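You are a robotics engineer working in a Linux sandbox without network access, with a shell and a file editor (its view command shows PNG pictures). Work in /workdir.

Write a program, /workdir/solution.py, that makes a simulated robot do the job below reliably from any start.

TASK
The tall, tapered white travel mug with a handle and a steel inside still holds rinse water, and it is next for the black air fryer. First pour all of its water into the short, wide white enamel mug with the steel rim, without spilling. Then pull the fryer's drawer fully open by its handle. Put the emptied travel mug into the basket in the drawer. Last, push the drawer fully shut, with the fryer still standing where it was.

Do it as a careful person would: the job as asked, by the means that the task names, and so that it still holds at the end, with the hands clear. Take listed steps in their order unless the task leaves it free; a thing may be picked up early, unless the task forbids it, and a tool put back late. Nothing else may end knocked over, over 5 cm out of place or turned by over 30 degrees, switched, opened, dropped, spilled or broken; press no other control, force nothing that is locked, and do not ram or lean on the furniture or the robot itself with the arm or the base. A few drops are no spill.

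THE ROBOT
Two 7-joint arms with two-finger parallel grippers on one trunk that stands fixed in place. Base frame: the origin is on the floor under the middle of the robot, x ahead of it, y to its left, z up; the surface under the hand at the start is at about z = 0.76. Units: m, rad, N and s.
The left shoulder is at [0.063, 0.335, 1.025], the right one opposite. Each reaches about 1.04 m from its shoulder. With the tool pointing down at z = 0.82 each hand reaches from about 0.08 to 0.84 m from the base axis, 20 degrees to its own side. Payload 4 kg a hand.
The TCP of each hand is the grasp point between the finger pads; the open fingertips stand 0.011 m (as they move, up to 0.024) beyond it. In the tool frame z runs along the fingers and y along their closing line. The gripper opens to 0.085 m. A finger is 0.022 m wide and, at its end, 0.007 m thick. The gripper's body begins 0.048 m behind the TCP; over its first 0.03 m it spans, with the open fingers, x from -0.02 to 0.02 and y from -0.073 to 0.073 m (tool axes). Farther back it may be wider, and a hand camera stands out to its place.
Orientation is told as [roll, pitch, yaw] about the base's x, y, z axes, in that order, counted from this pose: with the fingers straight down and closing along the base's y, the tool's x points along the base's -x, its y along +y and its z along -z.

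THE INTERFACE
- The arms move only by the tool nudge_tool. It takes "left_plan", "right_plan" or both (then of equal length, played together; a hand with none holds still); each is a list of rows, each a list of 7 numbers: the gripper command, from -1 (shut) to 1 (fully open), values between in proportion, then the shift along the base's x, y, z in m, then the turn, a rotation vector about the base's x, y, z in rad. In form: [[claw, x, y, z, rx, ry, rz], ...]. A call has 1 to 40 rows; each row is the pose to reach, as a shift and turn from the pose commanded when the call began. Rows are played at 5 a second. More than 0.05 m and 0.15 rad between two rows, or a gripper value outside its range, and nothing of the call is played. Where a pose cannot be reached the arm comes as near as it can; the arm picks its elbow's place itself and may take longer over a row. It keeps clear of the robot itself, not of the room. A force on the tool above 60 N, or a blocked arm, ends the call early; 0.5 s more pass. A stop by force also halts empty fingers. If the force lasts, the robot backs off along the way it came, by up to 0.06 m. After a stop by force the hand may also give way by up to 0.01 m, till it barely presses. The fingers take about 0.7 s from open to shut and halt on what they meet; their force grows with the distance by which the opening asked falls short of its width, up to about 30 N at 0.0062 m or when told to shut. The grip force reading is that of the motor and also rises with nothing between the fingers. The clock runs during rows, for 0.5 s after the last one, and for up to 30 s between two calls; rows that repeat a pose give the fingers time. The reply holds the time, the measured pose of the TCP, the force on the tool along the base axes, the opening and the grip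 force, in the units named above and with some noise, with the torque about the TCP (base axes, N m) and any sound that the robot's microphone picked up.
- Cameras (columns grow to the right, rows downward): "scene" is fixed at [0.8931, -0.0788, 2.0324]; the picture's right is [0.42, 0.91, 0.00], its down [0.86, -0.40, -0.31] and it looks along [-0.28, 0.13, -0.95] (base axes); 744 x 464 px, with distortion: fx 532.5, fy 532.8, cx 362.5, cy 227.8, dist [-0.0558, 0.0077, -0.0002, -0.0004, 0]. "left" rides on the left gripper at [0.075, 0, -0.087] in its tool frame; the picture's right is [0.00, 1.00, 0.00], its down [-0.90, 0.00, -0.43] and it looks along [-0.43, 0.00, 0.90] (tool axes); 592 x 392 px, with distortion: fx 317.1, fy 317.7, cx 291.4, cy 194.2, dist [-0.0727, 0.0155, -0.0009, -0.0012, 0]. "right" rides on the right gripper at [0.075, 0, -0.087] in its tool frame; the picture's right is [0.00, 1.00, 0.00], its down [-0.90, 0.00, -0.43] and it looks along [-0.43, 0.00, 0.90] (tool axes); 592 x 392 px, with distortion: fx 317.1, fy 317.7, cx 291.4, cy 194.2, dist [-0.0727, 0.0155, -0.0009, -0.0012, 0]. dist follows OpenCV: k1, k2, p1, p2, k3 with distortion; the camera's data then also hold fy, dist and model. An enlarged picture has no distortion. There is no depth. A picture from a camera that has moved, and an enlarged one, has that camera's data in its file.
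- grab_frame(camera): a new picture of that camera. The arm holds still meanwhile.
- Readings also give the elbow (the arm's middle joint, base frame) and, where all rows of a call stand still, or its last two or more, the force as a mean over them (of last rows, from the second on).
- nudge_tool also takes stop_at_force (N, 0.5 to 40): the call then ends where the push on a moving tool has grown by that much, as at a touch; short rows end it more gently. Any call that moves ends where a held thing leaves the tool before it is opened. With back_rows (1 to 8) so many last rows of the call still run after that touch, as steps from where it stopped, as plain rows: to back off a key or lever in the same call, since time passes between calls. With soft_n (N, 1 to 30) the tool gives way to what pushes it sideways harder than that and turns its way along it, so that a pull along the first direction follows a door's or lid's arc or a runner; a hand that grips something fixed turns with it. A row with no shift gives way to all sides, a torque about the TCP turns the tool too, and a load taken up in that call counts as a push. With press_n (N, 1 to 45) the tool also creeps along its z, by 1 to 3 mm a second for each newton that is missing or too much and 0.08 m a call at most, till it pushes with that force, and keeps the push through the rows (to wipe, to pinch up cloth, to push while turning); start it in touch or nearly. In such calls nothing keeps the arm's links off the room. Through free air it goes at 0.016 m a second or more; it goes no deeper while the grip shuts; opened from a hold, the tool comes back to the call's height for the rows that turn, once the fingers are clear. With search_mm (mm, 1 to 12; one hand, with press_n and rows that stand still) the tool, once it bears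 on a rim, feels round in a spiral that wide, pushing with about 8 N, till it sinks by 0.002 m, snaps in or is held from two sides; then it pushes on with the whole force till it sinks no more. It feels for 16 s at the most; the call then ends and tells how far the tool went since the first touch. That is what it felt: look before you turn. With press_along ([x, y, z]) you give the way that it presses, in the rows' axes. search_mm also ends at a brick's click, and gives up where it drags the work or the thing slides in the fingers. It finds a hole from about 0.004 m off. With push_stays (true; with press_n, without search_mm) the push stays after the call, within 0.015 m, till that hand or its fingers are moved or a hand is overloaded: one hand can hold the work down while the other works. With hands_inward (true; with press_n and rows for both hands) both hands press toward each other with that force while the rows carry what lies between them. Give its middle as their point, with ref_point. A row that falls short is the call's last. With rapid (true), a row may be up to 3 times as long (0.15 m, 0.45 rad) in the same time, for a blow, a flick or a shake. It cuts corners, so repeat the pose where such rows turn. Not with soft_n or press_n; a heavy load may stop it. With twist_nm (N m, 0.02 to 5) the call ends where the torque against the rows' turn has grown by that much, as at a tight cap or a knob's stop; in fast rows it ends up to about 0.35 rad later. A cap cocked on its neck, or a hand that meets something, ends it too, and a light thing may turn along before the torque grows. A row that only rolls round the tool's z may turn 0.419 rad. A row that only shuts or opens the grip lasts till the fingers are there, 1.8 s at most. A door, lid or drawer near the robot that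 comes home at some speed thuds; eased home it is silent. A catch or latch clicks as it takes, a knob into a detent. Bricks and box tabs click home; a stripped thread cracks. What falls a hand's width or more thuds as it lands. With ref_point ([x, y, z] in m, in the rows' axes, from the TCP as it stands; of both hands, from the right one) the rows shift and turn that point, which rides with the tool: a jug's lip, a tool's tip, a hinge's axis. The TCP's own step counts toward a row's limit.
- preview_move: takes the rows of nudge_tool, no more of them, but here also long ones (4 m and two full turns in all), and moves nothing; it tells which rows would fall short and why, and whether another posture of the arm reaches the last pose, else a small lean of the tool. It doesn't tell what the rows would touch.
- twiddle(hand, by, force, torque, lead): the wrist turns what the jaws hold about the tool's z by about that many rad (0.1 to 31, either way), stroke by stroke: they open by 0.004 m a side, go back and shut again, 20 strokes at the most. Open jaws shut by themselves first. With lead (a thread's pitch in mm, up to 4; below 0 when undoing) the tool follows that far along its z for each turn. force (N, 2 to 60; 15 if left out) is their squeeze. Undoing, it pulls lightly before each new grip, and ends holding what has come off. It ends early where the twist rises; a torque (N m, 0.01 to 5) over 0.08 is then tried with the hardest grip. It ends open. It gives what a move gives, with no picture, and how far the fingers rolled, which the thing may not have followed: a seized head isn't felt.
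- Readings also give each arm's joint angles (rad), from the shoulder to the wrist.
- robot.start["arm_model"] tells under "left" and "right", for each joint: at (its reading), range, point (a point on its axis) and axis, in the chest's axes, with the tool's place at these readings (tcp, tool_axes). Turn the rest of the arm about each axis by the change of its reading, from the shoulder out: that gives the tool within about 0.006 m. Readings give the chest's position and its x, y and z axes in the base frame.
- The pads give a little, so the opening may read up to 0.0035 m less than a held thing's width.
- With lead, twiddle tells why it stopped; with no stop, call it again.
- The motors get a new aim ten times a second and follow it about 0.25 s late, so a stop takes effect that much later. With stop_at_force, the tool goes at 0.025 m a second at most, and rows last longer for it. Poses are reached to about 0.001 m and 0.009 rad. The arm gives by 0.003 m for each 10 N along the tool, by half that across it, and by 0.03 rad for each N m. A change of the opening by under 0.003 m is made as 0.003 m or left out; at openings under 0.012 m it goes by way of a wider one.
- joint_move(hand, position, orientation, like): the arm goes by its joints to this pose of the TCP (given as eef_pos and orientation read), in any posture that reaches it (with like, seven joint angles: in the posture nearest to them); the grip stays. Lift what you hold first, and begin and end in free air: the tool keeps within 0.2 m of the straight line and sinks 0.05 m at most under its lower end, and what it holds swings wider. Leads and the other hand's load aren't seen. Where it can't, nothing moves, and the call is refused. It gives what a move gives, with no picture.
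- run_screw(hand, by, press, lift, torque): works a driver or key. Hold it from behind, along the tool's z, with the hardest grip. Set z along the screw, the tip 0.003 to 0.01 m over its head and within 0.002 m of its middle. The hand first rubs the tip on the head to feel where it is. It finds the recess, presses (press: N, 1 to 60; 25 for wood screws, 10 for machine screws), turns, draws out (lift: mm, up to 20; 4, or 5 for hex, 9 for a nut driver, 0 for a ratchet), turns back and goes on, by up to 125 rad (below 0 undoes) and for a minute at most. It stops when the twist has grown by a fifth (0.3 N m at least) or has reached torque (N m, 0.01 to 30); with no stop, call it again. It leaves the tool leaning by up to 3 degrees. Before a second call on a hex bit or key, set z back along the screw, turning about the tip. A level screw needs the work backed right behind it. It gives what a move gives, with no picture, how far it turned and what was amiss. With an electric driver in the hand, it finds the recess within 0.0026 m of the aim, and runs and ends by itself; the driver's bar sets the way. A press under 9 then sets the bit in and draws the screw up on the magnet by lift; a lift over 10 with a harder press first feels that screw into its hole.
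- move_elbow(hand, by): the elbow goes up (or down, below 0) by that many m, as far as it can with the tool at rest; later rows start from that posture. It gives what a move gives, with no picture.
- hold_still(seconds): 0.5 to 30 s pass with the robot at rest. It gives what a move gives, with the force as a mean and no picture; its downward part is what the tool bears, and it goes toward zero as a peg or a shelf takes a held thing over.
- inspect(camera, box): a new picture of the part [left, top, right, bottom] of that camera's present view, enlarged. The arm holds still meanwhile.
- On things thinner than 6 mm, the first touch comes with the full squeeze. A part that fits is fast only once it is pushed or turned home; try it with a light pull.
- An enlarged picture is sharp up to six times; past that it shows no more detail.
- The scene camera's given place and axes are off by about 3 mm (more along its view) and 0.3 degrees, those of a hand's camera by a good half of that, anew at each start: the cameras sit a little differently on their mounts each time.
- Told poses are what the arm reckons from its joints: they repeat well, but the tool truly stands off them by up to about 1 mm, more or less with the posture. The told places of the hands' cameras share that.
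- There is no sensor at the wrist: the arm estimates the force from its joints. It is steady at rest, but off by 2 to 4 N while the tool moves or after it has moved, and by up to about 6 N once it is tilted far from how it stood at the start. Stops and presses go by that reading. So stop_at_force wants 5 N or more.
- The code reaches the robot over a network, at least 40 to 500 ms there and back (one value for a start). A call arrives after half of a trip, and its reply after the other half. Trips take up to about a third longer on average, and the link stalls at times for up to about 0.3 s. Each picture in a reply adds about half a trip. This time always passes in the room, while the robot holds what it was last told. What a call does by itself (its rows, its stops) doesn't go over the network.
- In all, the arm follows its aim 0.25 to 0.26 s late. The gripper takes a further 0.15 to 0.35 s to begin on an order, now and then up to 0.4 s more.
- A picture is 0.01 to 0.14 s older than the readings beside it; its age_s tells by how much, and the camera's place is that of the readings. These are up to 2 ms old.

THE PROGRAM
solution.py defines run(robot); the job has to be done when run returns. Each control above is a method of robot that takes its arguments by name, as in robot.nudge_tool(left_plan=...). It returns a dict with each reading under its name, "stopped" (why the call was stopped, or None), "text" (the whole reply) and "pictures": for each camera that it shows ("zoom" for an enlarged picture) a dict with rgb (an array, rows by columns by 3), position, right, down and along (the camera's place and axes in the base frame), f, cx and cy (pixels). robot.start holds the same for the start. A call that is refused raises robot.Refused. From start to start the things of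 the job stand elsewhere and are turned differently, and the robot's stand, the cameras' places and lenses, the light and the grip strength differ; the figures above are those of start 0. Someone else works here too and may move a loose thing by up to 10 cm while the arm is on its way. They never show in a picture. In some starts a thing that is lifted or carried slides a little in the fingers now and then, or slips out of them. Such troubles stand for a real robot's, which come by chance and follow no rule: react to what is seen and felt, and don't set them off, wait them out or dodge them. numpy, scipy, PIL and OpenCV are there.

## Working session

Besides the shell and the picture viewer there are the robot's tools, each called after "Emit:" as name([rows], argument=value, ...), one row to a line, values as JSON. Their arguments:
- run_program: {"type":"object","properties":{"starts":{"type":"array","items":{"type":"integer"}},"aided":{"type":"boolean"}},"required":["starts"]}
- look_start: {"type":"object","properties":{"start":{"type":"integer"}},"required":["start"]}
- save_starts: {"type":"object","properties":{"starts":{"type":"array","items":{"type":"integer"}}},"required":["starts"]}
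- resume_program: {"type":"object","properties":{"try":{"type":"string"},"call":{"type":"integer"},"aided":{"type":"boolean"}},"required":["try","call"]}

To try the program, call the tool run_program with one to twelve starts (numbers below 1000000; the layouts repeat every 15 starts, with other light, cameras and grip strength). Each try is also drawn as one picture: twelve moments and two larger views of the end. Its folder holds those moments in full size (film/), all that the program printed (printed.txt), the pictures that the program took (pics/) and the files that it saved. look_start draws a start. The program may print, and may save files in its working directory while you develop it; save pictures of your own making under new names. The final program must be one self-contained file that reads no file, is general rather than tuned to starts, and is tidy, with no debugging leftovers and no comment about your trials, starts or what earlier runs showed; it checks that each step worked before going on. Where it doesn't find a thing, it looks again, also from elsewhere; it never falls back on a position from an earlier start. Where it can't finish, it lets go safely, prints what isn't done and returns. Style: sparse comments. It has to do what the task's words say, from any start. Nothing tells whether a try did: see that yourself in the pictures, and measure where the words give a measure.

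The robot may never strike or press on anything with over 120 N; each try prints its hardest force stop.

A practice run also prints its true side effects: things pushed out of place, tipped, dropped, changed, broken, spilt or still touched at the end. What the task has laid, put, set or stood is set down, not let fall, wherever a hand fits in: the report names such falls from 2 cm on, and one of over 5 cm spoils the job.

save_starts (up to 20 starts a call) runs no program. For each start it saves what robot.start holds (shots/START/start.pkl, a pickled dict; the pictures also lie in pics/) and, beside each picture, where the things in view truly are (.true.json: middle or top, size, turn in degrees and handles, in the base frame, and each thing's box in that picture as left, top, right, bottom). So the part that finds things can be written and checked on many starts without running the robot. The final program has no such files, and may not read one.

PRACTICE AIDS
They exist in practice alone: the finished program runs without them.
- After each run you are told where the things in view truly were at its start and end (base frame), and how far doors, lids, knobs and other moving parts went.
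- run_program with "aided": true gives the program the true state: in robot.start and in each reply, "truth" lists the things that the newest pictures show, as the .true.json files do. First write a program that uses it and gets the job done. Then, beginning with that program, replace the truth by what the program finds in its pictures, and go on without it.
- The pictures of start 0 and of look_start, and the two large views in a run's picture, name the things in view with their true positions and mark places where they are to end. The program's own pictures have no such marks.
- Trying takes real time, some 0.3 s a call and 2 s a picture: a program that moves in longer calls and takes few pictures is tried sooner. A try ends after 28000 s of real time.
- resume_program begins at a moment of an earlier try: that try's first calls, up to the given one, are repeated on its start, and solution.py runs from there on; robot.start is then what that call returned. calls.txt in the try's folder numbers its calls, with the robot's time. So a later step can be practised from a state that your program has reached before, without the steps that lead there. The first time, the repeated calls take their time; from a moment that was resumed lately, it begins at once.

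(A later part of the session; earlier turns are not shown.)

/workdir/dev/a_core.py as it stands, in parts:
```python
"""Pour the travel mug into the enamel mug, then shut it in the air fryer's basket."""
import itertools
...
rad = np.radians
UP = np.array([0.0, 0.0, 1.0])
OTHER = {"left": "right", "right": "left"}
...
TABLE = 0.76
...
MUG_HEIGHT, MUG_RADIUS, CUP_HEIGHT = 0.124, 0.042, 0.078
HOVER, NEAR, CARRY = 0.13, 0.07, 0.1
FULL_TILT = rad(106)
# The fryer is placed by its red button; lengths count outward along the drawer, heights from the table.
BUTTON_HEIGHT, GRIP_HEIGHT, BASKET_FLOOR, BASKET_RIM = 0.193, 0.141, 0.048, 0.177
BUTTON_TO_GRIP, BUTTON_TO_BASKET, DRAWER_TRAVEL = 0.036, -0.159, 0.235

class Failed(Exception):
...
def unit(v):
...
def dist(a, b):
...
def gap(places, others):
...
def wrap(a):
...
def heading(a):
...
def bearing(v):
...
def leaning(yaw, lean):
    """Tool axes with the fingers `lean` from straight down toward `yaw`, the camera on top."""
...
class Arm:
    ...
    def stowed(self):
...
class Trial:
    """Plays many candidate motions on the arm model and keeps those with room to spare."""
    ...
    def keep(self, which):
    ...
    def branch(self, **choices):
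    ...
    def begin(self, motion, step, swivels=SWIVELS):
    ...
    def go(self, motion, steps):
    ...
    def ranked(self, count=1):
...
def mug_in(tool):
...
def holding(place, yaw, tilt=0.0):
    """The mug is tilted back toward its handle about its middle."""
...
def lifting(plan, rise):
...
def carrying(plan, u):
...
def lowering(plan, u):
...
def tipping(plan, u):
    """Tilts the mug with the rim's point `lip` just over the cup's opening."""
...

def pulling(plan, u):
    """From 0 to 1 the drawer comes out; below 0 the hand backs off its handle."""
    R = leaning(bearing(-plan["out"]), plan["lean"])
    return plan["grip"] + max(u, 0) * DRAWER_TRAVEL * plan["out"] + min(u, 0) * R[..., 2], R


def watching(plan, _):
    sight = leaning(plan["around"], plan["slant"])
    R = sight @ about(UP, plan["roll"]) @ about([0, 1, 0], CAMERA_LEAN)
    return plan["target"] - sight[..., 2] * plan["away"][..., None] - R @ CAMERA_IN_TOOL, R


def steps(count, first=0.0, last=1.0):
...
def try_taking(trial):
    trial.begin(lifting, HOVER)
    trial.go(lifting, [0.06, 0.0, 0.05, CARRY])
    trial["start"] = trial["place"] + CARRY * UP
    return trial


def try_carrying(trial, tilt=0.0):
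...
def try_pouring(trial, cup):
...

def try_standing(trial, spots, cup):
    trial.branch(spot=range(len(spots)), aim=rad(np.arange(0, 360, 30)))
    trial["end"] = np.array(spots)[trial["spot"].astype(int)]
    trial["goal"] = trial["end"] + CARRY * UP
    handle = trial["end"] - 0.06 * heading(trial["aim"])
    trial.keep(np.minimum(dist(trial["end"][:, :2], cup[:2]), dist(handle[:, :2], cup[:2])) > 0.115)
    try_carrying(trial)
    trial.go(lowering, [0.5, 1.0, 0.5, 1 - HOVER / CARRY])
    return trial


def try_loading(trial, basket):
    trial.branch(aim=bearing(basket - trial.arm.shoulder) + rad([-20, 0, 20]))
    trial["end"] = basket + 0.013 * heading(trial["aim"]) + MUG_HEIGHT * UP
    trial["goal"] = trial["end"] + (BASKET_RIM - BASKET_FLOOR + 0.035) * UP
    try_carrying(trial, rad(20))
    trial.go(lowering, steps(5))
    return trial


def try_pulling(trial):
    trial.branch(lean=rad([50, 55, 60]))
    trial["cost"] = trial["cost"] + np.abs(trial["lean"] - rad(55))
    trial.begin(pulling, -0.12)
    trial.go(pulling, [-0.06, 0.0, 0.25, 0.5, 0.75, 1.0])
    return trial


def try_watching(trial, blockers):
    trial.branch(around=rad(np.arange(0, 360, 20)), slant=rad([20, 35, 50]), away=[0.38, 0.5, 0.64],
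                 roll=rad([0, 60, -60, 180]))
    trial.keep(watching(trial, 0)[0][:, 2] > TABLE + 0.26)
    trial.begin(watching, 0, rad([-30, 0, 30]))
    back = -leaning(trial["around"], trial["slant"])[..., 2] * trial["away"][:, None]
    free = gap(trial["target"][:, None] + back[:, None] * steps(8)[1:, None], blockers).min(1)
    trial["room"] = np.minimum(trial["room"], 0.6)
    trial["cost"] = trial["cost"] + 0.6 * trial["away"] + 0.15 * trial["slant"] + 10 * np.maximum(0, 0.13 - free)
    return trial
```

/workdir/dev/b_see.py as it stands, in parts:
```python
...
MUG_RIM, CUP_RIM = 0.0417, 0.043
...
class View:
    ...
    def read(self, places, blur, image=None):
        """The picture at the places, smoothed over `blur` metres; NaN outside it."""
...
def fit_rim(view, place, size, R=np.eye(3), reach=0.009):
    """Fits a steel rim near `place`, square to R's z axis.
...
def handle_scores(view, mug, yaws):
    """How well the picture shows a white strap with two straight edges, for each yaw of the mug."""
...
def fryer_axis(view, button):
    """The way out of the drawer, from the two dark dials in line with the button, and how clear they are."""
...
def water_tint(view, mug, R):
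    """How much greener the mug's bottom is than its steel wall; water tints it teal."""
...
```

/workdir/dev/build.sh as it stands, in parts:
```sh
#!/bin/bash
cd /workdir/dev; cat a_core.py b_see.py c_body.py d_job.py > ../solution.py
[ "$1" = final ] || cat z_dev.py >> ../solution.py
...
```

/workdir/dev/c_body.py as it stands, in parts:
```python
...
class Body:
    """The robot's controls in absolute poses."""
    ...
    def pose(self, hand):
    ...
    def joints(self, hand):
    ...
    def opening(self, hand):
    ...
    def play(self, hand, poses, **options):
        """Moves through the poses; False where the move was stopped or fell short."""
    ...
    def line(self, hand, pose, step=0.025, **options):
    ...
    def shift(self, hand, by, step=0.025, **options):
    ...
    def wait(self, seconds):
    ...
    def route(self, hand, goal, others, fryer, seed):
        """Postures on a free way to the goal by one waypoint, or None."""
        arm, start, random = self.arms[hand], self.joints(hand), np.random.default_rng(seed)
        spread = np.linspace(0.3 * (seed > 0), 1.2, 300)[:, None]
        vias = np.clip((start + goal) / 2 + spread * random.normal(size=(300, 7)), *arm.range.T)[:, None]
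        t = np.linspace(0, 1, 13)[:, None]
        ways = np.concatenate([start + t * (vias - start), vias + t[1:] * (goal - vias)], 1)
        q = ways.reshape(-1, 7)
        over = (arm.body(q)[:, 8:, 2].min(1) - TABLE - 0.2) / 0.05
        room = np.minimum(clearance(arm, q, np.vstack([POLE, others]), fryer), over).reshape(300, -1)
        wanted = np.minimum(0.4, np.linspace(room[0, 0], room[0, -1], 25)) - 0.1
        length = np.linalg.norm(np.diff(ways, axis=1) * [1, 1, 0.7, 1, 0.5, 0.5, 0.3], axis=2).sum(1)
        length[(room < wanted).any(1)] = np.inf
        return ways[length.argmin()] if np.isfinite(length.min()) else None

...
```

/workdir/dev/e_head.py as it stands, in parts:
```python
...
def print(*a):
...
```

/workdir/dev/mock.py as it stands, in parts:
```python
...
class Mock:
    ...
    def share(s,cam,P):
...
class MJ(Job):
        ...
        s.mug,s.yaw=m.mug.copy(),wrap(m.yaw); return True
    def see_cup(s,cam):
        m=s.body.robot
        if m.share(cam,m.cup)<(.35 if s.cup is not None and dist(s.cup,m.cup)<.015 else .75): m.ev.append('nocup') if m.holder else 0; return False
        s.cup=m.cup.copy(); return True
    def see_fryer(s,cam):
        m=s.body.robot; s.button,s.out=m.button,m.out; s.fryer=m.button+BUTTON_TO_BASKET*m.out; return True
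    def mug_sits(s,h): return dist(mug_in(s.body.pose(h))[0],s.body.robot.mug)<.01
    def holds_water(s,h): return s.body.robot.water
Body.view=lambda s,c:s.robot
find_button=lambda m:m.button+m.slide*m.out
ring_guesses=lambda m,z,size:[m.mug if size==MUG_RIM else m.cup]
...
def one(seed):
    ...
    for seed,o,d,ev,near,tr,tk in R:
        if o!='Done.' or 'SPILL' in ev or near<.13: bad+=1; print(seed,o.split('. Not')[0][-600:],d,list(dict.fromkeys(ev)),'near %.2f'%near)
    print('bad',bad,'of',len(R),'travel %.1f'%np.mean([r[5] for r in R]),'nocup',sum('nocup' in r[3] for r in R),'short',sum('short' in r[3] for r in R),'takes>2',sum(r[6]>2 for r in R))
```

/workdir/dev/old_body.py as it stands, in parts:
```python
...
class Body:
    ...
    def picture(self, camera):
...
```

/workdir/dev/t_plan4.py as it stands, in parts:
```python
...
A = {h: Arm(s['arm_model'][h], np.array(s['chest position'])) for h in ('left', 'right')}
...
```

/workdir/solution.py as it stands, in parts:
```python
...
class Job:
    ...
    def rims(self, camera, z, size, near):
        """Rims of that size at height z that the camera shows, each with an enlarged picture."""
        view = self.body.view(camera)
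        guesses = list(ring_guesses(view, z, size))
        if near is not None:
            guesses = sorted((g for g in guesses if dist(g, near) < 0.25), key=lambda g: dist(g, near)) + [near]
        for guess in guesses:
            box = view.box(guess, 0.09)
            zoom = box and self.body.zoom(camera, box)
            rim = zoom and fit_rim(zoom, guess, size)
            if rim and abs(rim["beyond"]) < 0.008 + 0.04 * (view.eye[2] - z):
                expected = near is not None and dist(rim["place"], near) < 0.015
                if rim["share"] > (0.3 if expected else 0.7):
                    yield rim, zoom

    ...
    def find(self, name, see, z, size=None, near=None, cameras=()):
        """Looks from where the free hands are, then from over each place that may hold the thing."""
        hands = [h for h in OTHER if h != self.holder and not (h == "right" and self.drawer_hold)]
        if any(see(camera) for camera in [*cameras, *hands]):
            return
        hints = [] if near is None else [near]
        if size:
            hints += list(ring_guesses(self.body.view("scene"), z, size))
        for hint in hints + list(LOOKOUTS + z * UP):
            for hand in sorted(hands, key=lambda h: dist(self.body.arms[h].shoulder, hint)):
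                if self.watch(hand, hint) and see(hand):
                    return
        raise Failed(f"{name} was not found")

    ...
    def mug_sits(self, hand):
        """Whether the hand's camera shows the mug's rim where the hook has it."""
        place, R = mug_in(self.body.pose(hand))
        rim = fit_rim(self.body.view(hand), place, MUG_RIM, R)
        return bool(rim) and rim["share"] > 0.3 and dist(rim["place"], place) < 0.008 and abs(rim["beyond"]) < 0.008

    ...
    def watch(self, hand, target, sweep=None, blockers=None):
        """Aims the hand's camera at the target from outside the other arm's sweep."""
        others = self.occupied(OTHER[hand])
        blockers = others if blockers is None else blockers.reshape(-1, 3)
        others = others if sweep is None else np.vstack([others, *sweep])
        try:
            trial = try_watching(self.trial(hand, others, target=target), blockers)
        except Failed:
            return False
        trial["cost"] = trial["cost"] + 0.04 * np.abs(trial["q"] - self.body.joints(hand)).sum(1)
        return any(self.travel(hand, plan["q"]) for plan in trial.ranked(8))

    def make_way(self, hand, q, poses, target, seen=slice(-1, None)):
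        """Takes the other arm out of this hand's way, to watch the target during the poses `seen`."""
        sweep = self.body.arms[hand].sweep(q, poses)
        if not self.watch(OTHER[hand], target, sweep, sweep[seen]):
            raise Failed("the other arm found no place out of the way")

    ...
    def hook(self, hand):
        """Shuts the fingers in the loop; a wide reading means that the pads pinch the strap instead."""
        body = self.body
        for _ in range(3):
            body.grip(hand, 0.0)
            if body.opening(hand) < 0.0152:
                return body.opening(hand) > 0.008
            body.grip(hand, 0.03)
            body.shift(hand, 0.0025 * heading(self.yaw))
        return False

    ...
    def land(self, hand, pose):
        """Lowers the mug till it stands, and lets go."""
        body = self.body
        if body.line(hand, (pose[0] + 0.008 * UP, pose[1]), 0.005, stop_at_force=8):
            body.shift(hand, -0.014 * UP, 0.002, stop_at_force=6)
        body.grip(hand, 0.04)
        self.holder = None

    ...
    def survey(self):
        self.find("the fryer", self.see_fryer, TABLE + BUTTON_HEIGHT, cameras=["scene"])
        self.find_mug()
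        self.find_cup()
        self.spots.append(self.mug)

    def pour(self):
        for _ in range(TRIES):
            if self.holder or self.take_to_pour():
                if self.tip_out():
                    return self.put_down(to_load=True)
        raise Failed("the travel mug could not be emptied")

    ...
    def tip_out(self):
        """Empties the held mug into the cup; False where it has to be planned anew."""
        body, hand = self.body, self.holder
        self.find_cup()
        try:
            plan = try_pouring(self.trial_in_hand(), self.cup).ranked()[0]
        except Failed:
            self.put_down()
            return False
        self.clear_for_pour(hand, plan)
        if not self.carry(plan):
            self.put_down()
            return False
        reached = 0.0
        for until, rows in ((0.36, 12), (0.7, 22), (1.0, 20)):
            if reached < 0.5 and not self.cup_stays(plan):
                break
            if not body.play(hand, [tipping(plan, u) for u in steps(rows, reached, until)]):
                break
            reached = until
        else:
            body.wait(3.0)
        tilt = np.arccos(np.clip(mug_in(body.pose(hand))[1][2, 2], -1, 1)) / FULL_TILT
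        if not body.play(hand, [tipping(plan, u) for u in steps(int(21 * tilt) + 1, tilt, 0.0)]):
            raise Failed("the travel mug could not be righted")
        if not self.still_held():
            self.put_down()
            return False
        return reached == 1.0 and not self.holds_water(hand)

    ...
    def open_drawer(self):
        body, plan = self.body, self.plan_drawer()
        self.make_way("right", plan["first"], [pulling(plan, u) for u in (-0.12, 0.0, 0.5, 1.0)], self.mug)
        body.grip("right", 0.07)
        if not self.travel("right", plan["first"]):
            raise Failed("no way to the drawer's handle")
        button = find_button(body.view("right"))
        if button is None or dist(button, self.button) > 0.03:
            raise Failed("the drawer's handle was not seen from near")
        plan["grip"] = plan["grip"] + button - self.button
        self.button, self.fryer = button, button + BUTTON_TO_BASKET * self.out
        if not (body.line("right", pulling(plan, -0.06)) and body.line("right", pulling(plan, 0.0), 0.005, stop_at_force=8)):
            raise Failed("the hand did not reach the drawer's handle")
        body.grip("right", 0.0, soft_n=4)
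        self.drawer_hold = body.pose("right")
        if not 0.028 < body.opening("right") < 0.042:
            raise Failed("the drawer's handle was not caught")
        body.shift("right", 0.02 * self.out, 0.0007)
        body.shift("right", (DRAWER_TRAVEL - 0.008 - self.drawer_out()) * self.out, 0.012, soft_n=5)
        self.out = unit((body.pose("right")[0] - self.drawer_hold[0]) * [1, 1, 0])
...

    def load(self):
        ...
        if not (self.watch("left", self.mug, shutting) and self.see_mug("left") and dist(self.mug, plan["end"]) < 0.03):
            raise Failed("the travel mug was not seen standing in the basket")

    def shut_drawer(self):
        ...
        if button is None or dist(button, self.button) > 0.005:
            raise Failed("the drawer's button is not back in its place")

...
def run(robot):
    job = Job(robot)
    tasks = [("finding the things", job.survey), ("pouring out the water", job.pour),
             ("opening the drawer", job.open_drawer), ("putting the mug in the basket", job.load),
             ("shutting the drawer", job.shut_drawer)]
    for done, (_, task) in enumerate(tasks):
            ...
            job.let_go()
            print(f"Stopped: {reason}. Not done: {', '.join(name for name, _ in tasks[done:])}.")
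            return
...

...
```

```bash
cd /workdir/dev; cp d_job.py old_job1.py; python3 - <<'E'
s=open('a_core.py').read()
s=s.replace("HOVER, NEAR, CARRY = 0.13, 0.07, 0.1","HOVER, NEAR, CARRY = 0.18, 0.07, 0.1")
s=s.replace("BUTTON_HEIGHT, GRIP_HEIGHT, BASKET_FLOOR, BASKET_RIM = 0.193, 0.141, 0.048, 0.177","BUTTON_HEIGHT, GRIP_HEIGHT, BASKET_FLOOR, OVER_DRAWER = 0.193, 0.141, 0.048, 0.22")
s=s.replace("(BASKET_RIM - BASKET_FLOOR + 0.035) * UP","(OVER_DRAWER - BASKET_FLOOR) * UP")
s=s.replace("trial.go(lifting, [0.06, 0.0, 0.05, CARRY])","trial.go(lifting, [0.12, 0.06, 0.0, 0.05, CARRY])")
s=s.replace("trial.go(lowering, [0.5, 1.0, 0.5, 1 - HOVER / CARRY])","trial.go(lowering, [0.5, 1.0, 0.4, -0.2, 1 - HOVER / CARRY])")
s=s.replace("""    trial.begin(pulling, -0.12)
    trial.go(pulling, [-0.06, 0.0, 0.25, 0.5, 0.75, 1.0])""","""    trial.begin(pulling, 0.0)""")
a=s.index("def pulling"); b=s.index("def watching")
s=s[:a]+'''def pulling(plan, where):
    """The hand with the drawer `out` metres open, `back` metres off its handle."""
    out, back = where
    R = leaning(bearing(-plan["out"]), plan["lean"])
    return plan["grip"] + out * plan["out"] - back * R[..., 2], R


'''+s[b:]
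a=s.index("def try_pulling"); b=s.index("def try_watching")
s=s[:a]+'''def sliding(start, end):
    return [(start, STAND_OFF), (start, 0.12), (start, 0.06), *((out, 0.0) for out in np.linspace(start, end, 5)),
            (end, 0.06), (end, 0.12), (end, STAND_OFF)]


def try_sliding(trial, start, end):
    trial.branch(lean=rad([45, 50, 55, 60]))
    trial["cost"] = trial["cost"] + np.abs(trial["lean"] - rad(55))
    trial.begin(pulling, (start, STAND_OFF))
    trial.go(pulling, sliding(start, end))
    return trial


'''+s[b:]
s=s.replace("BUTTON_TO_GRIP, BUTTON_TO_BASKET, DRAWER_TRAVEL = 0.036, -0.159, 0.235","BUTTON_TO_GRIP, BUTTON_TO_BASKET, DRAWER_TRAVEL, STAND_OFF = 0.036, -0.159, 0.235, 0.22")
s=s.replace("""slant=rad([20, 35, 50]), away=[0.38, 0.5, 0.64],""","""slant=rad([15, 30, 45, 57]), away=[0.38, 0.5, 0.62, 0.75],""")
s=s.replace("> TABLE + 0.26)","> TABLE + 0.27)").replace("trial.begin(watching, 0, rad([-30, 0, 30]))","trial.begin(watching, 0, rad([-40, 0, 40]))")
s=s.replace("""def try_standing(trial, spots, cup):""","""def try_standing(trial, spots, cup, drawer):""")
s=s.replace("""> 0.115)
    try_carrying(trial)""","""> 0.115)
    trial["cost"] = trial["cost"] + 30 * np.maximum(0, 0.2 - gap(handle[:, :2], drawer[:, :2]))
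    try_carrying(trial)""")
s+='''

def course(plan):
    """The tool's poses for a planned use of the mug, and those in which the other hand is to watch."""
    poses = [lifting(plan, rise) for rise in (HOVER, NEAR, 0.0, CARRY)] if "place" in plan else []
    if "goal" in plan:
        poses += [carrying(plan, u) for u in steps(9)]
    if "end" in plan:
        poses += [lowering(plan, u) for u in steps(2)]
    if "lip" in plan:
        poses += [tipping(plan, u) for u in steps(8)]
    return poses
'''
open('a_core.py','w').write(s)
s=open('c_body.py').read()
s=s.replace("- TABLE - 0.2) / 0.05","- TABLE - 0.25) / 0.04")
open('c_body.py','w').write(s)
E
cat > d_job.py <<'E'


# ---------------------------------------------------------------- the job

LOOKOUTS = np.array([[0.4, 0.0, 0.0], [0.4, -0.3, 0.0], [0.4, 0.3, 0.0], [0.7, -0.2, 0.0], [0.7, 0.2, 0.0]])
ASIDE = {"left": np.array([0.45, 0.5, TABLE]), "right": np.array([0.45, -0.5, TABLE])}
TRIES = 6


class Job:
    def __init__(self, robot):
        self.body = Body(robot)
        self.mug = self.yaw = self.cup = self.button = self.out = None
        self.fryer = np.full(3, np.inf)
        self.holder = None
        self.at_drawer = False
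        self.cup_hidden = False
        self.spots = []

    # ---- looking

    def rims(self, camera, z, size, near):
        """Rims of that size at height z that the camera shows, each with an enlarged picture."""
        view = self.body.view(camera)
        guesses = list(ring_guesses(view, z, size))
        if near is not None:
            guesses = sorted((g for g in guesses if dist(g, near) < 0.25), key=lambda g: dist(g, near)) + [near]
        for guess in guesses:
            box = view.box(guess, 0.09)
            zoom = box and self.body.zoom(camera, box)
            rim = zoom and fit_rim(zoom, guess, size)
            if rim and abs(rim["beyond"]) < 0.008 + 0.04 * (view.eye[2] - z):
                expected = near is not None and dist(rim["place"], near) < 0.018
                if rim["share"] > (0.3 if expected else 0.7):
                    yield rim, zoom

    def see_mug(self, camera):
        z = TABLE + MUG_HEIGHT if self.mug is None else self.mug[2]
        yaws = rad(np.arange(-180, 180))
        for rim, zoom in self.rims(camera, z, MUG_RIM, self.mug):
            scores = handle_scores(zoom, rim["place"], yaws)
            yaw = yaws[ndimage.gaussian_filter1d(scores, 1.5, mode="wrap").argmax()]
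            rival = scores[np.abs(wrap(yaws - yaw)) > 0.4].max()
            if rim["shine"] > 0.2 and scores.max() > max(0.4, 1.3 * rival):
                self.mug, self.yaw = rim["place"], yaw
                return True
        return False

    def cup_seen_by(self, camera):
        rims = self.rims(camera, TABLE + CUP_HEIGHT, CUP_RIM, self.cup)
        return next((rim["place"] for rim, _ in rims if rim["shine"] < 0.2), None)

    def see_cup(self, camera):
        place = self.cup_seen_by(camera)
        if place is not None:
            self.cup = place
        return place is not None

    def see_fryer(self, camera):
        view = self.body.view(camera)
        button = find_button(view)
        if button is None:
            return False
        out, clearness = fryer_axis(view, button)
        if clearness > 0.3:
            self.place_fryer(button, out)
        return clearness > 0.3

    def place_fryer(self, button, out):
        self.button, self.out, self.fryer = button, out, button + BUTTON_TO_BASKET * out

    def find(self, name, see, z, size=None, near=None):
        """Looks from where the free hands are, then from over each place that may hold the thing."""
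        hands = [hand for hand in OTHER if hand != self.holder]
        if any(see(hand) for hand in hands):
            return
        hints = list(ring_guesses(self.body.view("scene"), z, size)) if size else []
        if near is not None:
            hints = [hint for hint in hints if dist(hint, near) < 0.15] + [near]
        for hint in hints + list(LOOKOUTS + z * UP):
            for hand in sorted(hands, key=lambda h: dist(self.body.arms[h].shoulder, hint)):
                if self.watch(hand, hint) and see(hand):
                    return
        raise Failed(f"{name} was not found")

    def find_mug(self):
        self.find("the travel mug", self.see_mug, TABLE + MUG_HEIGHT, MUG_RIM, self.mug)

    def find_cup(self):
        self.find("the enamel mug", self.see_cup, TABLE + CUP_HEIGHT, CUP_RIM, self.cup)

    def mug_sits(self, hand):
        """Whether the hand's camera shows the mug's rim where the hook has it."""
        place, R = mug_in(self.body.pose(hand))
        rim = fit_rim(self.body.view(hand), place, MUG_RIM, R)
        return bool(rim) and rim["share"] > 0.3 and dist(rim["place"], place) < 0.008 and abs(rim["beyond"]) < 0.008

    def still_held(self):
        return self.body.opening(self.holder) > 0.008 and self.mug_sits(self.holder)

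    def holds_water(self):
        return water_tint(self.body.view(self.holder), *mug_in(self.body.pose(self.holder))) > 0.025

    # ---- planning and keeping the arms apart

    def trial(self, hand, others=None, **known):
        others = self.body.arms[OTHER[hand]].stowed() if others is None else others
        return Trial(self.body.arms[hand], others, self.fryer, **known)

    def trial_in_hand(self, others=None):
        place, R = mug_in(self.body.pose(self.holder))
        q = self.body.joints(self.holder)
        return self.trial(self.holder, others, start=place, yaw=bearing(R[:, 0]), q=q, first=q)

    def trials_from(self, stands, use):
        """For each arm that can, its ways to take the mug from one of the stands (place, yaw) and use it."""
        trials = {}
        for hand in OTHER:
            trial = self.trial(hand)
            trial.branch(stand=range(len(stands)))
            chosen = stands[trial["stand"].astype(int)]
            trial["place"], trial["yaw"] = chosen[:, :3], chosen[:, 3]
            try:
                trials[hand] = use(try_taking(trial))
            except Failed:
                pass
        return trials

    def occupied(self, hand):
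        points = self.body.points(hand)
        if hand == self.holder:
            points = np.vstack([points, mug_in(self.body.pose(hand))[0] - 0.06 * UP])
        return points

    def travel(self, hand, q):
        return self.body.travel(hand, q, self.occupied(OTHER[hand]), self.fryer)

    def watch(self, hand, target, sweep=(), blockers=None):
        """Aims the hand's camera at the target from outside the other arm's sweep."""
        others = self.occupied(OTHER[hand])
        trial = self.trial(hand, np.vstack([others, *sweep]), target=target)
        try:
            try_watching(trial, others if blockers is None else np.vstack(blockers))
        except Failed:
            return False
        trial["cost"] = trial["cost"] + 0.05 * np.abs(trial["q"] - self.body.joints(hand)).sum(1)
        return any(self.travel(hand, plan["q"]) for plan in trial.ranked(6))

    def make_way(self, hand, plan, poses):
        """Takes the other arm out of this hand's way; for a pour, to where it sees the cup."""
        other, sweep = OTHER[hand], self.body.arms[hand].sweep(plan["first"], poses)
        if "cup" in plan and self.watch(other, plan["cup"], sweep, sweep[-9:-5]):
            return
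        if gap(sweep, self.body.points(other)).min() < 0.19 and not self.watch(other, ASIDE[other], sweep):
            if gap(sweep, self.body.points(other)).min() < 0.15:
                raise Failed("the other arm found no place out of the way")

    def go_to(self, hand, plan, poses, opening):
        self.make_way(hand, plan, poses)
        self.body.grip(hand, opening)
        if self.travel(hand, plan["first"]):
            return
        other = OTHER[hand]
        self.watch(other, ASIDE[other], self.body.arms[hand].sweep(plan["first"], poses))
        if not self.travel(hand, plan["first"]):
            raise Failed(f"the {hand} arm found no way to its work")

    # ---- handling the mug

    def fetch(self, use):
        """Lifts the mug with the arm that can best go on to `use`; where neither can, turns it first."""
        stand = np.array([[*self.mug, self.yaw]])
        trials = self.trials_from(stand, use) or self.trials_from(stand, lambda trial: trial)
        if not trials:
            raise Failed("neither arm can take the travel mug")
        hand = max(trials, key=lambda h: trials[h].ranked()[0]["score"])
        plan = trials[hand].ranked()[0]
        self.go_to(hand, plan, course(plan), 0.04)
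        if self.come_down(hand, plan) and self.hook(hand):
            self.holder = hand
            self.spots.append(self.mug)
            if self.body.shift(hand, 0.015 * UP, 0.004) and self.still_held():
                self.body.shift(hand, (CARRY - 0.015) * UP, 0.012)
                return True
            self.land(holding(self.mug, self.yaw))
        self.leave_mug(hand)
        return False

    def come_down(self, hand, plan):
        for rise, step in ((NEAR, 0.02), (0.0, 0.005)):
            if not self.see_mug(hand):
                return False
            if dist(self.mug, plan["place"]) > 0.02 or abs(wrap(self.yaw - plan["yaw"])) > 0.25:
                return False
            if not self.body.line(hand, holding(self.mug + rise * UP, self.yaw), step, stop_at_force=8):
                return False
        return self.mug_sits(hand)

    def hook(self, hand):
        """Shuts the fingers in the loop; a wide reading means that the pads pinch the strap instead."""
        body = self.body
        for _ in range(3):
            body.grip(hand, 0.0)
            if body.opening(hand) < 0.0152:
                return body.opening(hand) > 0.008
            body.grip(hand, 0.03)
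            body.shift(hand, 0.0025 * heading(self.yaw))
        return False

    def carry(self, plan, back=False):
        count = int(max(8, dist(plan["start"], plan["goal"]) / 0.015, abs(plan["spin"]) / 0.08))
        return self.body.play(self.holder, [carrying(plan, 1 - u if back else u) for u in steps(count)])

    def land(self, pose):
        """Lowers the mug till it stands, and lets go."""
        body, hand = self.body, self.holder
        if body.line(hand, (pose[0] + 0.008 * UP, pose[1]), 0.005, stop_at_force=8):
            body.shift(hand, -0.014 * UP, 0.002, stop_at_force=6)
        body.grip(hand, 0.04)
        self.holder = None

    def leave_mug(self, hand):
        body, self.holder = self.body, None
        body.grip(hand, 0.04)
        body.shift(hand, (TABLE + MUG_HEIGHT + HOVER - mug_in(body.pose(hand))[0][2]) * UP, 0.015)
        if not self.see_mug(hand):
            self.find_mug()

    def put_down(self, use=None):
        """Stands the mug where it has stood before, turned to suit its next `use`."""
        hand = self.holder
        drawer = self.fryer + np.outer([DRAWER_TRAVEL, DRAWER_TRAVEL + 0.1], self.out)
        trial = try_standing(self.trial_in_hand(None if use else self.body.points(OTHER[hand])),
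                             self.spots[:1] + self.spots[-1:], self.cup, drawer)
        if use:
            stands, which = np.unique(np.column_stack([trial["end"], trial["aim"]]), axis=0, return_inverse=True)
            worth = np.full(len(stands), -3.0)
            for later in self.trials_from(stands, use).values():
                np.maximum.at(worth, later["stand"].astype(int), later["room"] - later["cost"])
            trial["cost"] = trial["cost"] - worth[which.ravel()]
        plan = trial.ranked()[0]
        self.make_way(hand, plan, course(plan))
        if not self.carry(plan) and self.body.opening(hand) > 0.008:
            raise Failed("the travel mug could not be carried back")
        self.mug, self.yaw = plan["end"], wrap(plan["aim"])
        self.body.line(hand, lowering(plan, 0.7), 0.015)
        self.land(lowering(plan, 1.0))
        self.leave_mug(hand)

    def handle(self, use, finish, trouble):
        """Brings the mug to a use that `use` plans and `finish` carries out, gripping it anew as needed."""
        for _ in range(TRIES):
            if not self.holder and not self.fetch(use):
                continue
            if self.body.opening(self.holder) < 0.004:
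                self.leave_mug(self.holder)
                continue
            try:
                plan = use(self.trial_in_hand()).ranked()[0] if self.still_held() else None
            except Failed:
                plan = None
            if plan is None:
                self.put_down(use)
                continue
            self.make_way(self.holder, plan, course(plan))
            if self.carry(plan) and self.still_held() and finish(plan):
                return
        raise Failed(trouble)

    # ---- pouring

    def to_cup(self, trial):
        return try_pouring(trial, self.cup)

    def cup_stays(self):
        for camera in (OTHER[self.holder], "scene"):
            place = self.cup_seen_by(camera)
            if place is not None:
                return dist(place, self.cup) < 0.018
        return self.cup_hidden

    def tip_out(self, plan):
        body, hand = self.body, self.holder
        reached = 0.0
        for until, rows in ((0.36, 12), (0.7, 22), (1.0, 20)):
            if reached < 0.5 and not self.cup_stays():
                break
            if not body.play(hand, [tipping(plan, u) for u in steps(rows, reached, until)]):
                break
            reached = until
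        else:
            body.wait(3.0)
        tilt = np.arccos(np.clip(mug_in(body.pose(hand))[1][2, 2], -1, 1)) / FULL_TILT
        if not body.play(hand, [tipping(plan, u) for u in steps(int(21 * tilt) + 1, tilt, 0.0)]):
            raise Failed("the travel mug could not be righted")
        if reached == 1.0 and not self.holds_water():
            return True
        self.carry(plan, back=True)
        self.find_cup()
        self.cup_hidden = dist(self.cup, plan["cup"]) < 0.018
        return False

    # ---- the drawer

    def to_basket(self, trial):
        basket = self.fryer + DRAWER_TRAVEL * self.out
        return try_loading(trial, np.append(basket[:2], TABLE + BASKET_FLOOR))

    def set_in_basket(self, plan):
        body, hand = self.body, self.holder
        if not body.play(hand, [lowering(plan, u) for u in steps(30, 0.0, 0.92)], stop_at_force=8):
            body.line(hand, lowering(plan, 0.0), 0.015)
            self.carry(plan, back=True)
            return False
        self.land(lowering(plan, 1.0))
        body.play(hand, [lowering(plan, u) for u in steps(12, 1.0, 0.0)])
        self.mug = plan["end"]
        if not any(self.watch(h, self.mug) and self.see_mug(h) for h in (hand, OTHER[hand])):
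            raise Failed("the travel mug was not seen standing in the basket")
        return True

    def drawer_seen_out(self):
        """How far from its place in the shut fryer the right hand's camera shows the button."""
        button = find_button(self.body.view("right"))
        if button is None:
            raise Failed("the drawer's handle was not seen from near")
        return button - self.button

    def take_drawer(self, start, end):
        """Grips the handle of the drawer, which is out by `start`; gives the grip's place when shut."""
        body = self.body
        grip = self.button + BUTTON_TO_GRIP * self.out + (GRIP_HEIGHT - BUTTON_HEIGHT) * UP
        plan = try_sliding(self.trial("right", grip=grip, out=self.out), start, end).ranked()[0]
        self.go_to("right", plan, [pulling(plan, where) for where in sliding(start, end)], 0.07)
        body.line("right", pulling(plan, (start, 0.12)))
        off = self.drawer_seen_out() - start * self.out
        if np.linalg.norm(off) > 0.03:
            raise Failed("the drawer's handle is not where it should be")
        if start == 0:
            self.place_fryer(self.button + off, self.out)
        plan["grip"], self.at_drawer = grip + off, True
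        if not (body.line("right", pulling(plan, (start, 0.06)))
                and body.line("right", pulling(plan, (start, 0.0)), 0.005, stop_at_force=8)):
            raise Failed("the hand did not reach the drawer's handle")
        body.grip("right", 0.0, soft_n=4)
        if not 0.028 < body.opening("right") < 0.042:
            raise Failed("the drawer's handle was not caught")
        return body.pose("right")[0] - start * self.out - (off if start else 0)

    def slide(self, shut, to, step, **options):
        self.body.shift("right", (to - (self.body.pose("right")[0] - shut) @ self.out) * self.out, step, **options)
        return (self.body.pose("right")[0] - shut) * [1, 1, 0]

    def leave_drawer(self):
        """Lets go and backs off; gives the button's place as `drawer_seen_out` does."""
        body, self.at_drawer = self.body, False
        back = -body.pose("right")[1][:, 2]
        body.grip("right", 0.07)
        body.shift("right", 0.12 * back)
        seen = self.drawer_seen_out()
        body.shift("right", (STAND_OFF - 0.12) * back)
        return seen

    # ---- the steps

    def survey(self):
        if not self.see_fryer("scene"):
            self.find("the fryer", self.see_fryer, TABLE + BUTTON_HEIGHT)
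        self.find_mug()
        self.find_cup()
        self.spots.append(self.mug)

    def pour(self):
        self.handle(self.to_cup, self.tip_out, "the travel mug could not be emptied")
        self.put_down(self.to_basket)

    def open_drawer(self):
        shut = self.take_drawer(0.0, DRAWER_TRAVEL)
        self.slide(shut, 0.02, 0.0007)
        self.place_fryer(self.button, unit(self.slide(shut, DRAWER_TRAVEL - 0.008, 0.012, soft_n=5)))
        self.slide(shut, DRAWER_TRAVEL + 0.008, 0.0006, stop_at_force=6)
        if dist(self.leave_drawer(), DRAWER_TRAVEL * self.out) > 0.008:
            raise Failed("the drawer is not fully open")

    def load(self):
        self.handle(self.to_basket, self.set_in_basket, "the travel mug could not be brought into the basket")

    def shut_drawer(self):
        shut = self.take_drawer(DRAWER_TRAVEL, 0.0)
        self.slide(shut, 0.008, 0.012, soft_n=5)
        for to in (0.004, 0.001, -0.001, -0.002):
            self.slide(shut, to, 0.001)
        if np.linalg.norm(self.leave_drawer()) > 0.005:
            raise Failed("the drawer's button is not back in its place")

    def let_go(self):
        try:
            if self.holder:
                self.put_down()
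            if self.at_drawer:
                self.leave_drawer()
        except Failed:
            pass


def run(robot):
    job = Job(robot)
    tasks = [("finding the things", job.survey), ("pouring out the water", job.pour),
             ("opening the drawer", job.open_drawer), ("putting the mug in the basket", job.load),
             ("shutting the drawer", job.shut_drawer)]
    for done, (_, task) in enumerate(tasks):
        try:
            task()
        except (Failed, robot.Refused) as reason:
            job.let_go()
            print(f"Stopped: {reason}. Not done: {', '.join(name for name, _ in tasks[done:])}.")
            return
    print("Done.")
E
python3 - <<'E'
s=open('mock.py').read()
a=s.index("    def see_cup"); b=s.index("    def see_fryer")
s=s[:a]+"""    def cup_seen_by(s,cam):
        m=s.body.robot
        if m.share(cam,m.cup)<(.35 if s.cup is not None and dist(s.cup,m.cup)<.015 else .75): m.ev.append('nocup') if m.holder and cam=='scene' else 0; return None
        return m.cup.copy()
"""+s[b:]
s=s.replace("def holds_water(s,h)","def holds_water(s)")
s=s.replace("o.split('. Not')[0][-600:]","o[9:].split(',')[0][-600:]")
open('mock.py','w').write(s)
E
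export OMP_NUM_THREADS=1 OPENBLAS_NUM_THREADS=1; time python3 mock.py 0 150
```

```text
8  (most recent call last):
  File "/workdir/dev/mock.py" ([0.55, 0.01], -39, [0.41, -0.07], [-0.05, 0.0], 'cup') ['cup->[ 0.4 -0. ]'] near 0.22
18  (most recent call last):
  File "/workdir/dev/mock.py" ([0.47, -0.06], 23, [0.26, -0.09], [-0.05, -0.05], 'cup') ['cup->[ 0.34 -0.08]'] near 0.25
20  (most recent call last):
  File "/workdir/dev/mock.py" ([0.39, -0.07], -154, [0.35, -0.22], [-0.05, 0.0], 'mug1') ['mug->[ 0.36 -0.02]'] near 0.22
34  (most recent call last):
  File "/workdir/dev/mock.py" ([0.56, -0.02], 104, [0.43, -0.2], [0.0, 0.0], 'mug1') ['mug->[ 0.48 -0.07]'] near 0.19
39  (most recent call last):
  File "/workdir/dev/mock.py" ([0.42, -0.12], 105, [0.3, -0.22], [-0.05, -0.05], '') [] near 0.29
43  (most recent call last):
  File "/workdir/dev/mock.py" ([0.27, -0.16], -99, [0.42, -0.22], [-0.05, -0.05], '') [] near 0.26
63 neither arm can take the travel mug. Not done: pouring out the water ([0.6, -0.09], -118, [0.4, -0.34], [0.0, -0.05], 'mug2') [] near 9.00
68  (most recent call last):
  File "/workdir/dev/mock.py" ([0.56, 0.1], 69, [0.42, -0.09], [0.0, -0.05], 'mug1') ['mug->[0.53 0.03]'] near 0.18
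70  (most recent call last):
  File "/workdir/dev/mock.py" ([0.39, -0.09], -96, [0.24, -0.15], [-0.05, -0.05], 'mug2') [] near 0.22
82  (most recent call last):
  File "/workdir/dev/mock.py" ([0.51, -0.13], 158, [0.45, -0.33], [-0.05, -0.1], 'cup') ['cup->[ 0.5 -0.3]'] near 0.18
103  (most recent call last):
  File "/workdir/dev/mock.py" ([0.29, -0.0], -22, [0.38, -0.13], [-0.05, 0.0], 'mug1') ['mug->[0.24 0.08]'] near 0.22
113  (most recent call last):
  File "/workdir/dev/mock.py" ([0.35, -0.06], 180, [0.42, -0.21], [0.0, 0.0], '') [] near 0.20
118 neither arm can take the travel mug. Not done: pouring out the water ([0.58, -0.11], -167, [0.34, -0.28], [0.0, -0.1], 'cup') [] near 9.00
126 neither arm can take the travel mug. Not done: pouring out the water ([0.58, -0.09], -143, [0.5, -0.32], [0.0, 0.0], 'cup') [] near 9.00
139  (most recent call last):
  File "/workdir/dev/mock.py" ([0.48, -0.11], -149, [0.31, -0.1], [0.0, -0.05], 'mug1') ['mug->[ 0.53 -0.12]'] near 0.19
149  (most recent call last):
  File "/workdir/dev/mock.py" ([0.39, -0.03], -109, [0.45, -0.21], [0.0, 0.0], 'mug1') ['mug->[ 0.45 -0.05]'] near 0.17
bad 16 of 150 travel 11.1 nocup 4 short 0 takes>2 6
real	3m40.097s
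user	7m11.112s
sys	0m5.691s
```

```bash
cd /workdir/dev; export OMP_NUM_THREADS=1 OPENBLAS_NUM_THREADS=1; python3 - <<'E'
import mock
for s in (8,39,20): print(mock.one(s)[1][-420:])
E
```

```text
Traceback (most recent call last):
  File "/workdir/dev/mock.py", line 93, in one
    try: run(m)
         ~~~^^^
  File "<string>", line 413, in run
  File "<string>", line 375, in pour
  File "<string>", line 233, in put_down
  File "<string>", line 320, in try_standing
ValueError: operands could not be broadcast together with shapes (18,) (24,) 

Traceback (most recent call last):
  File "/workdir/dev/mock.py", line 93, in one
    try: run(m)
         ~~~^^^
  File "<string>", line 413, in run
  File "<string>", line 375, in pour
  File "<string>", line 233, in put_down
  File "<string>", line 320, in try_standing
ValueError: operands could not be broadcast together with shapes (20,) (24,) 

Traceback (most recent call last):
  File "/workdir/dev/mock.py", line 93, in one
    try: run(m)
         ~~~^^^
  File "<string>", line 413, in run
  File "<string>", line 375, in pour
  File "<string>", line 233, in put_down
  File "<string>", line 320, in try_standing
ValueError: operands could not be broadcast together with shapes (22,) (24,) 
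```

```bash
cd /workdir/dev; python3 - <<'E'
s=open('a_core.py').read()
a=s.index('    trial.keep(np.minimum(dist(trial["end"]'); b=s.index("    try_carrying(trial)\n    trial.go(lowering, [0.5")
l=s[a:b].split('\n'); s=s[:a]+l[1]+'\n'+l[0]+'\n'+s[b:]
open('a_core.py','w').write(s)
E
export OMP_NUM_THREADS=1 OPENBLAS_NUM_THREADS=1; python3 - <<'E'
exec(open('t_plan4.py').read().split("if __name__")[0])
print(A['right'].range.T, A['right'].upper, A['right'].fore, A['right'].hand)
fryer=np.array([.885,.277,.953])
for hov in (.18,.12,.1):
  print('hover',hov)
  for x in (.22,.3,.5,.55,.6,.65,.7):
    row=[]
    for y in (-.3,-.2,-.1,0,.1,.2,.3,.38):
        ok=set()
        for h in OTHER:
            t=Trial(A[h],stowed(h),fryer,place=[x,y,.884]); t.branch(yaw=rad(np.arange(0,360,15)))
            try: t.begin(lifting,hov); t.go(lifting,[.1,.05,0,.05,.1]); ok|=set(t['yaw'])
            except Failed: pass
        row.append('%2d'%len(ok))
    print(x,*row)
E
```

```text
[[-3.05 -2.2  -3.05  0.03 -3.05 -2.04 -3.05]
 [ 3.05  2.2   3.05  2.53  3.05  2.04  3.05]] 0.4207864400567083 0.3142832601644736 0.30949998089211905
hover 0.18
0.22 13 17 24 24 24 17 13 11
0.3 19 23 24 24 24 23 19 18
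0.5 24 24 24 24 24 24 24 24
0.55 24 24 24 21 24 24 24 24
0.6 24 21 18 17 18 21 24 24
0.65 17 15 14 15 14 15 17 16
0.7 13 12 10 11 10 12 13 13
hover 0.12
0.22 13 19 24 24 24 19 13 11
0.3 19 24 24 24 24 24 19 18
0.5 24 24 24 24 24 24 24 24
0.55 24 24 24 24 24 24 24 24
0.6 24 24 20 19 20 24 24 24
0.65 20 18 16 17 16 17 18 18
0.7 15 14 12 13 12 13 14 14
hover 0.1
0.22 13 19 24 24 24 19 13 13
0.3 19 24 24 24 24 24 19 18
0.5 24 24 24 24 24 24 24 24
0.55 24 24 24 24 24 24 24 24
0.6 24 24 22 21 22 24 24 24
0.65 21 19 16 17 16 17 18 19
0.7 15 15 13 13 13 13 14 14
```

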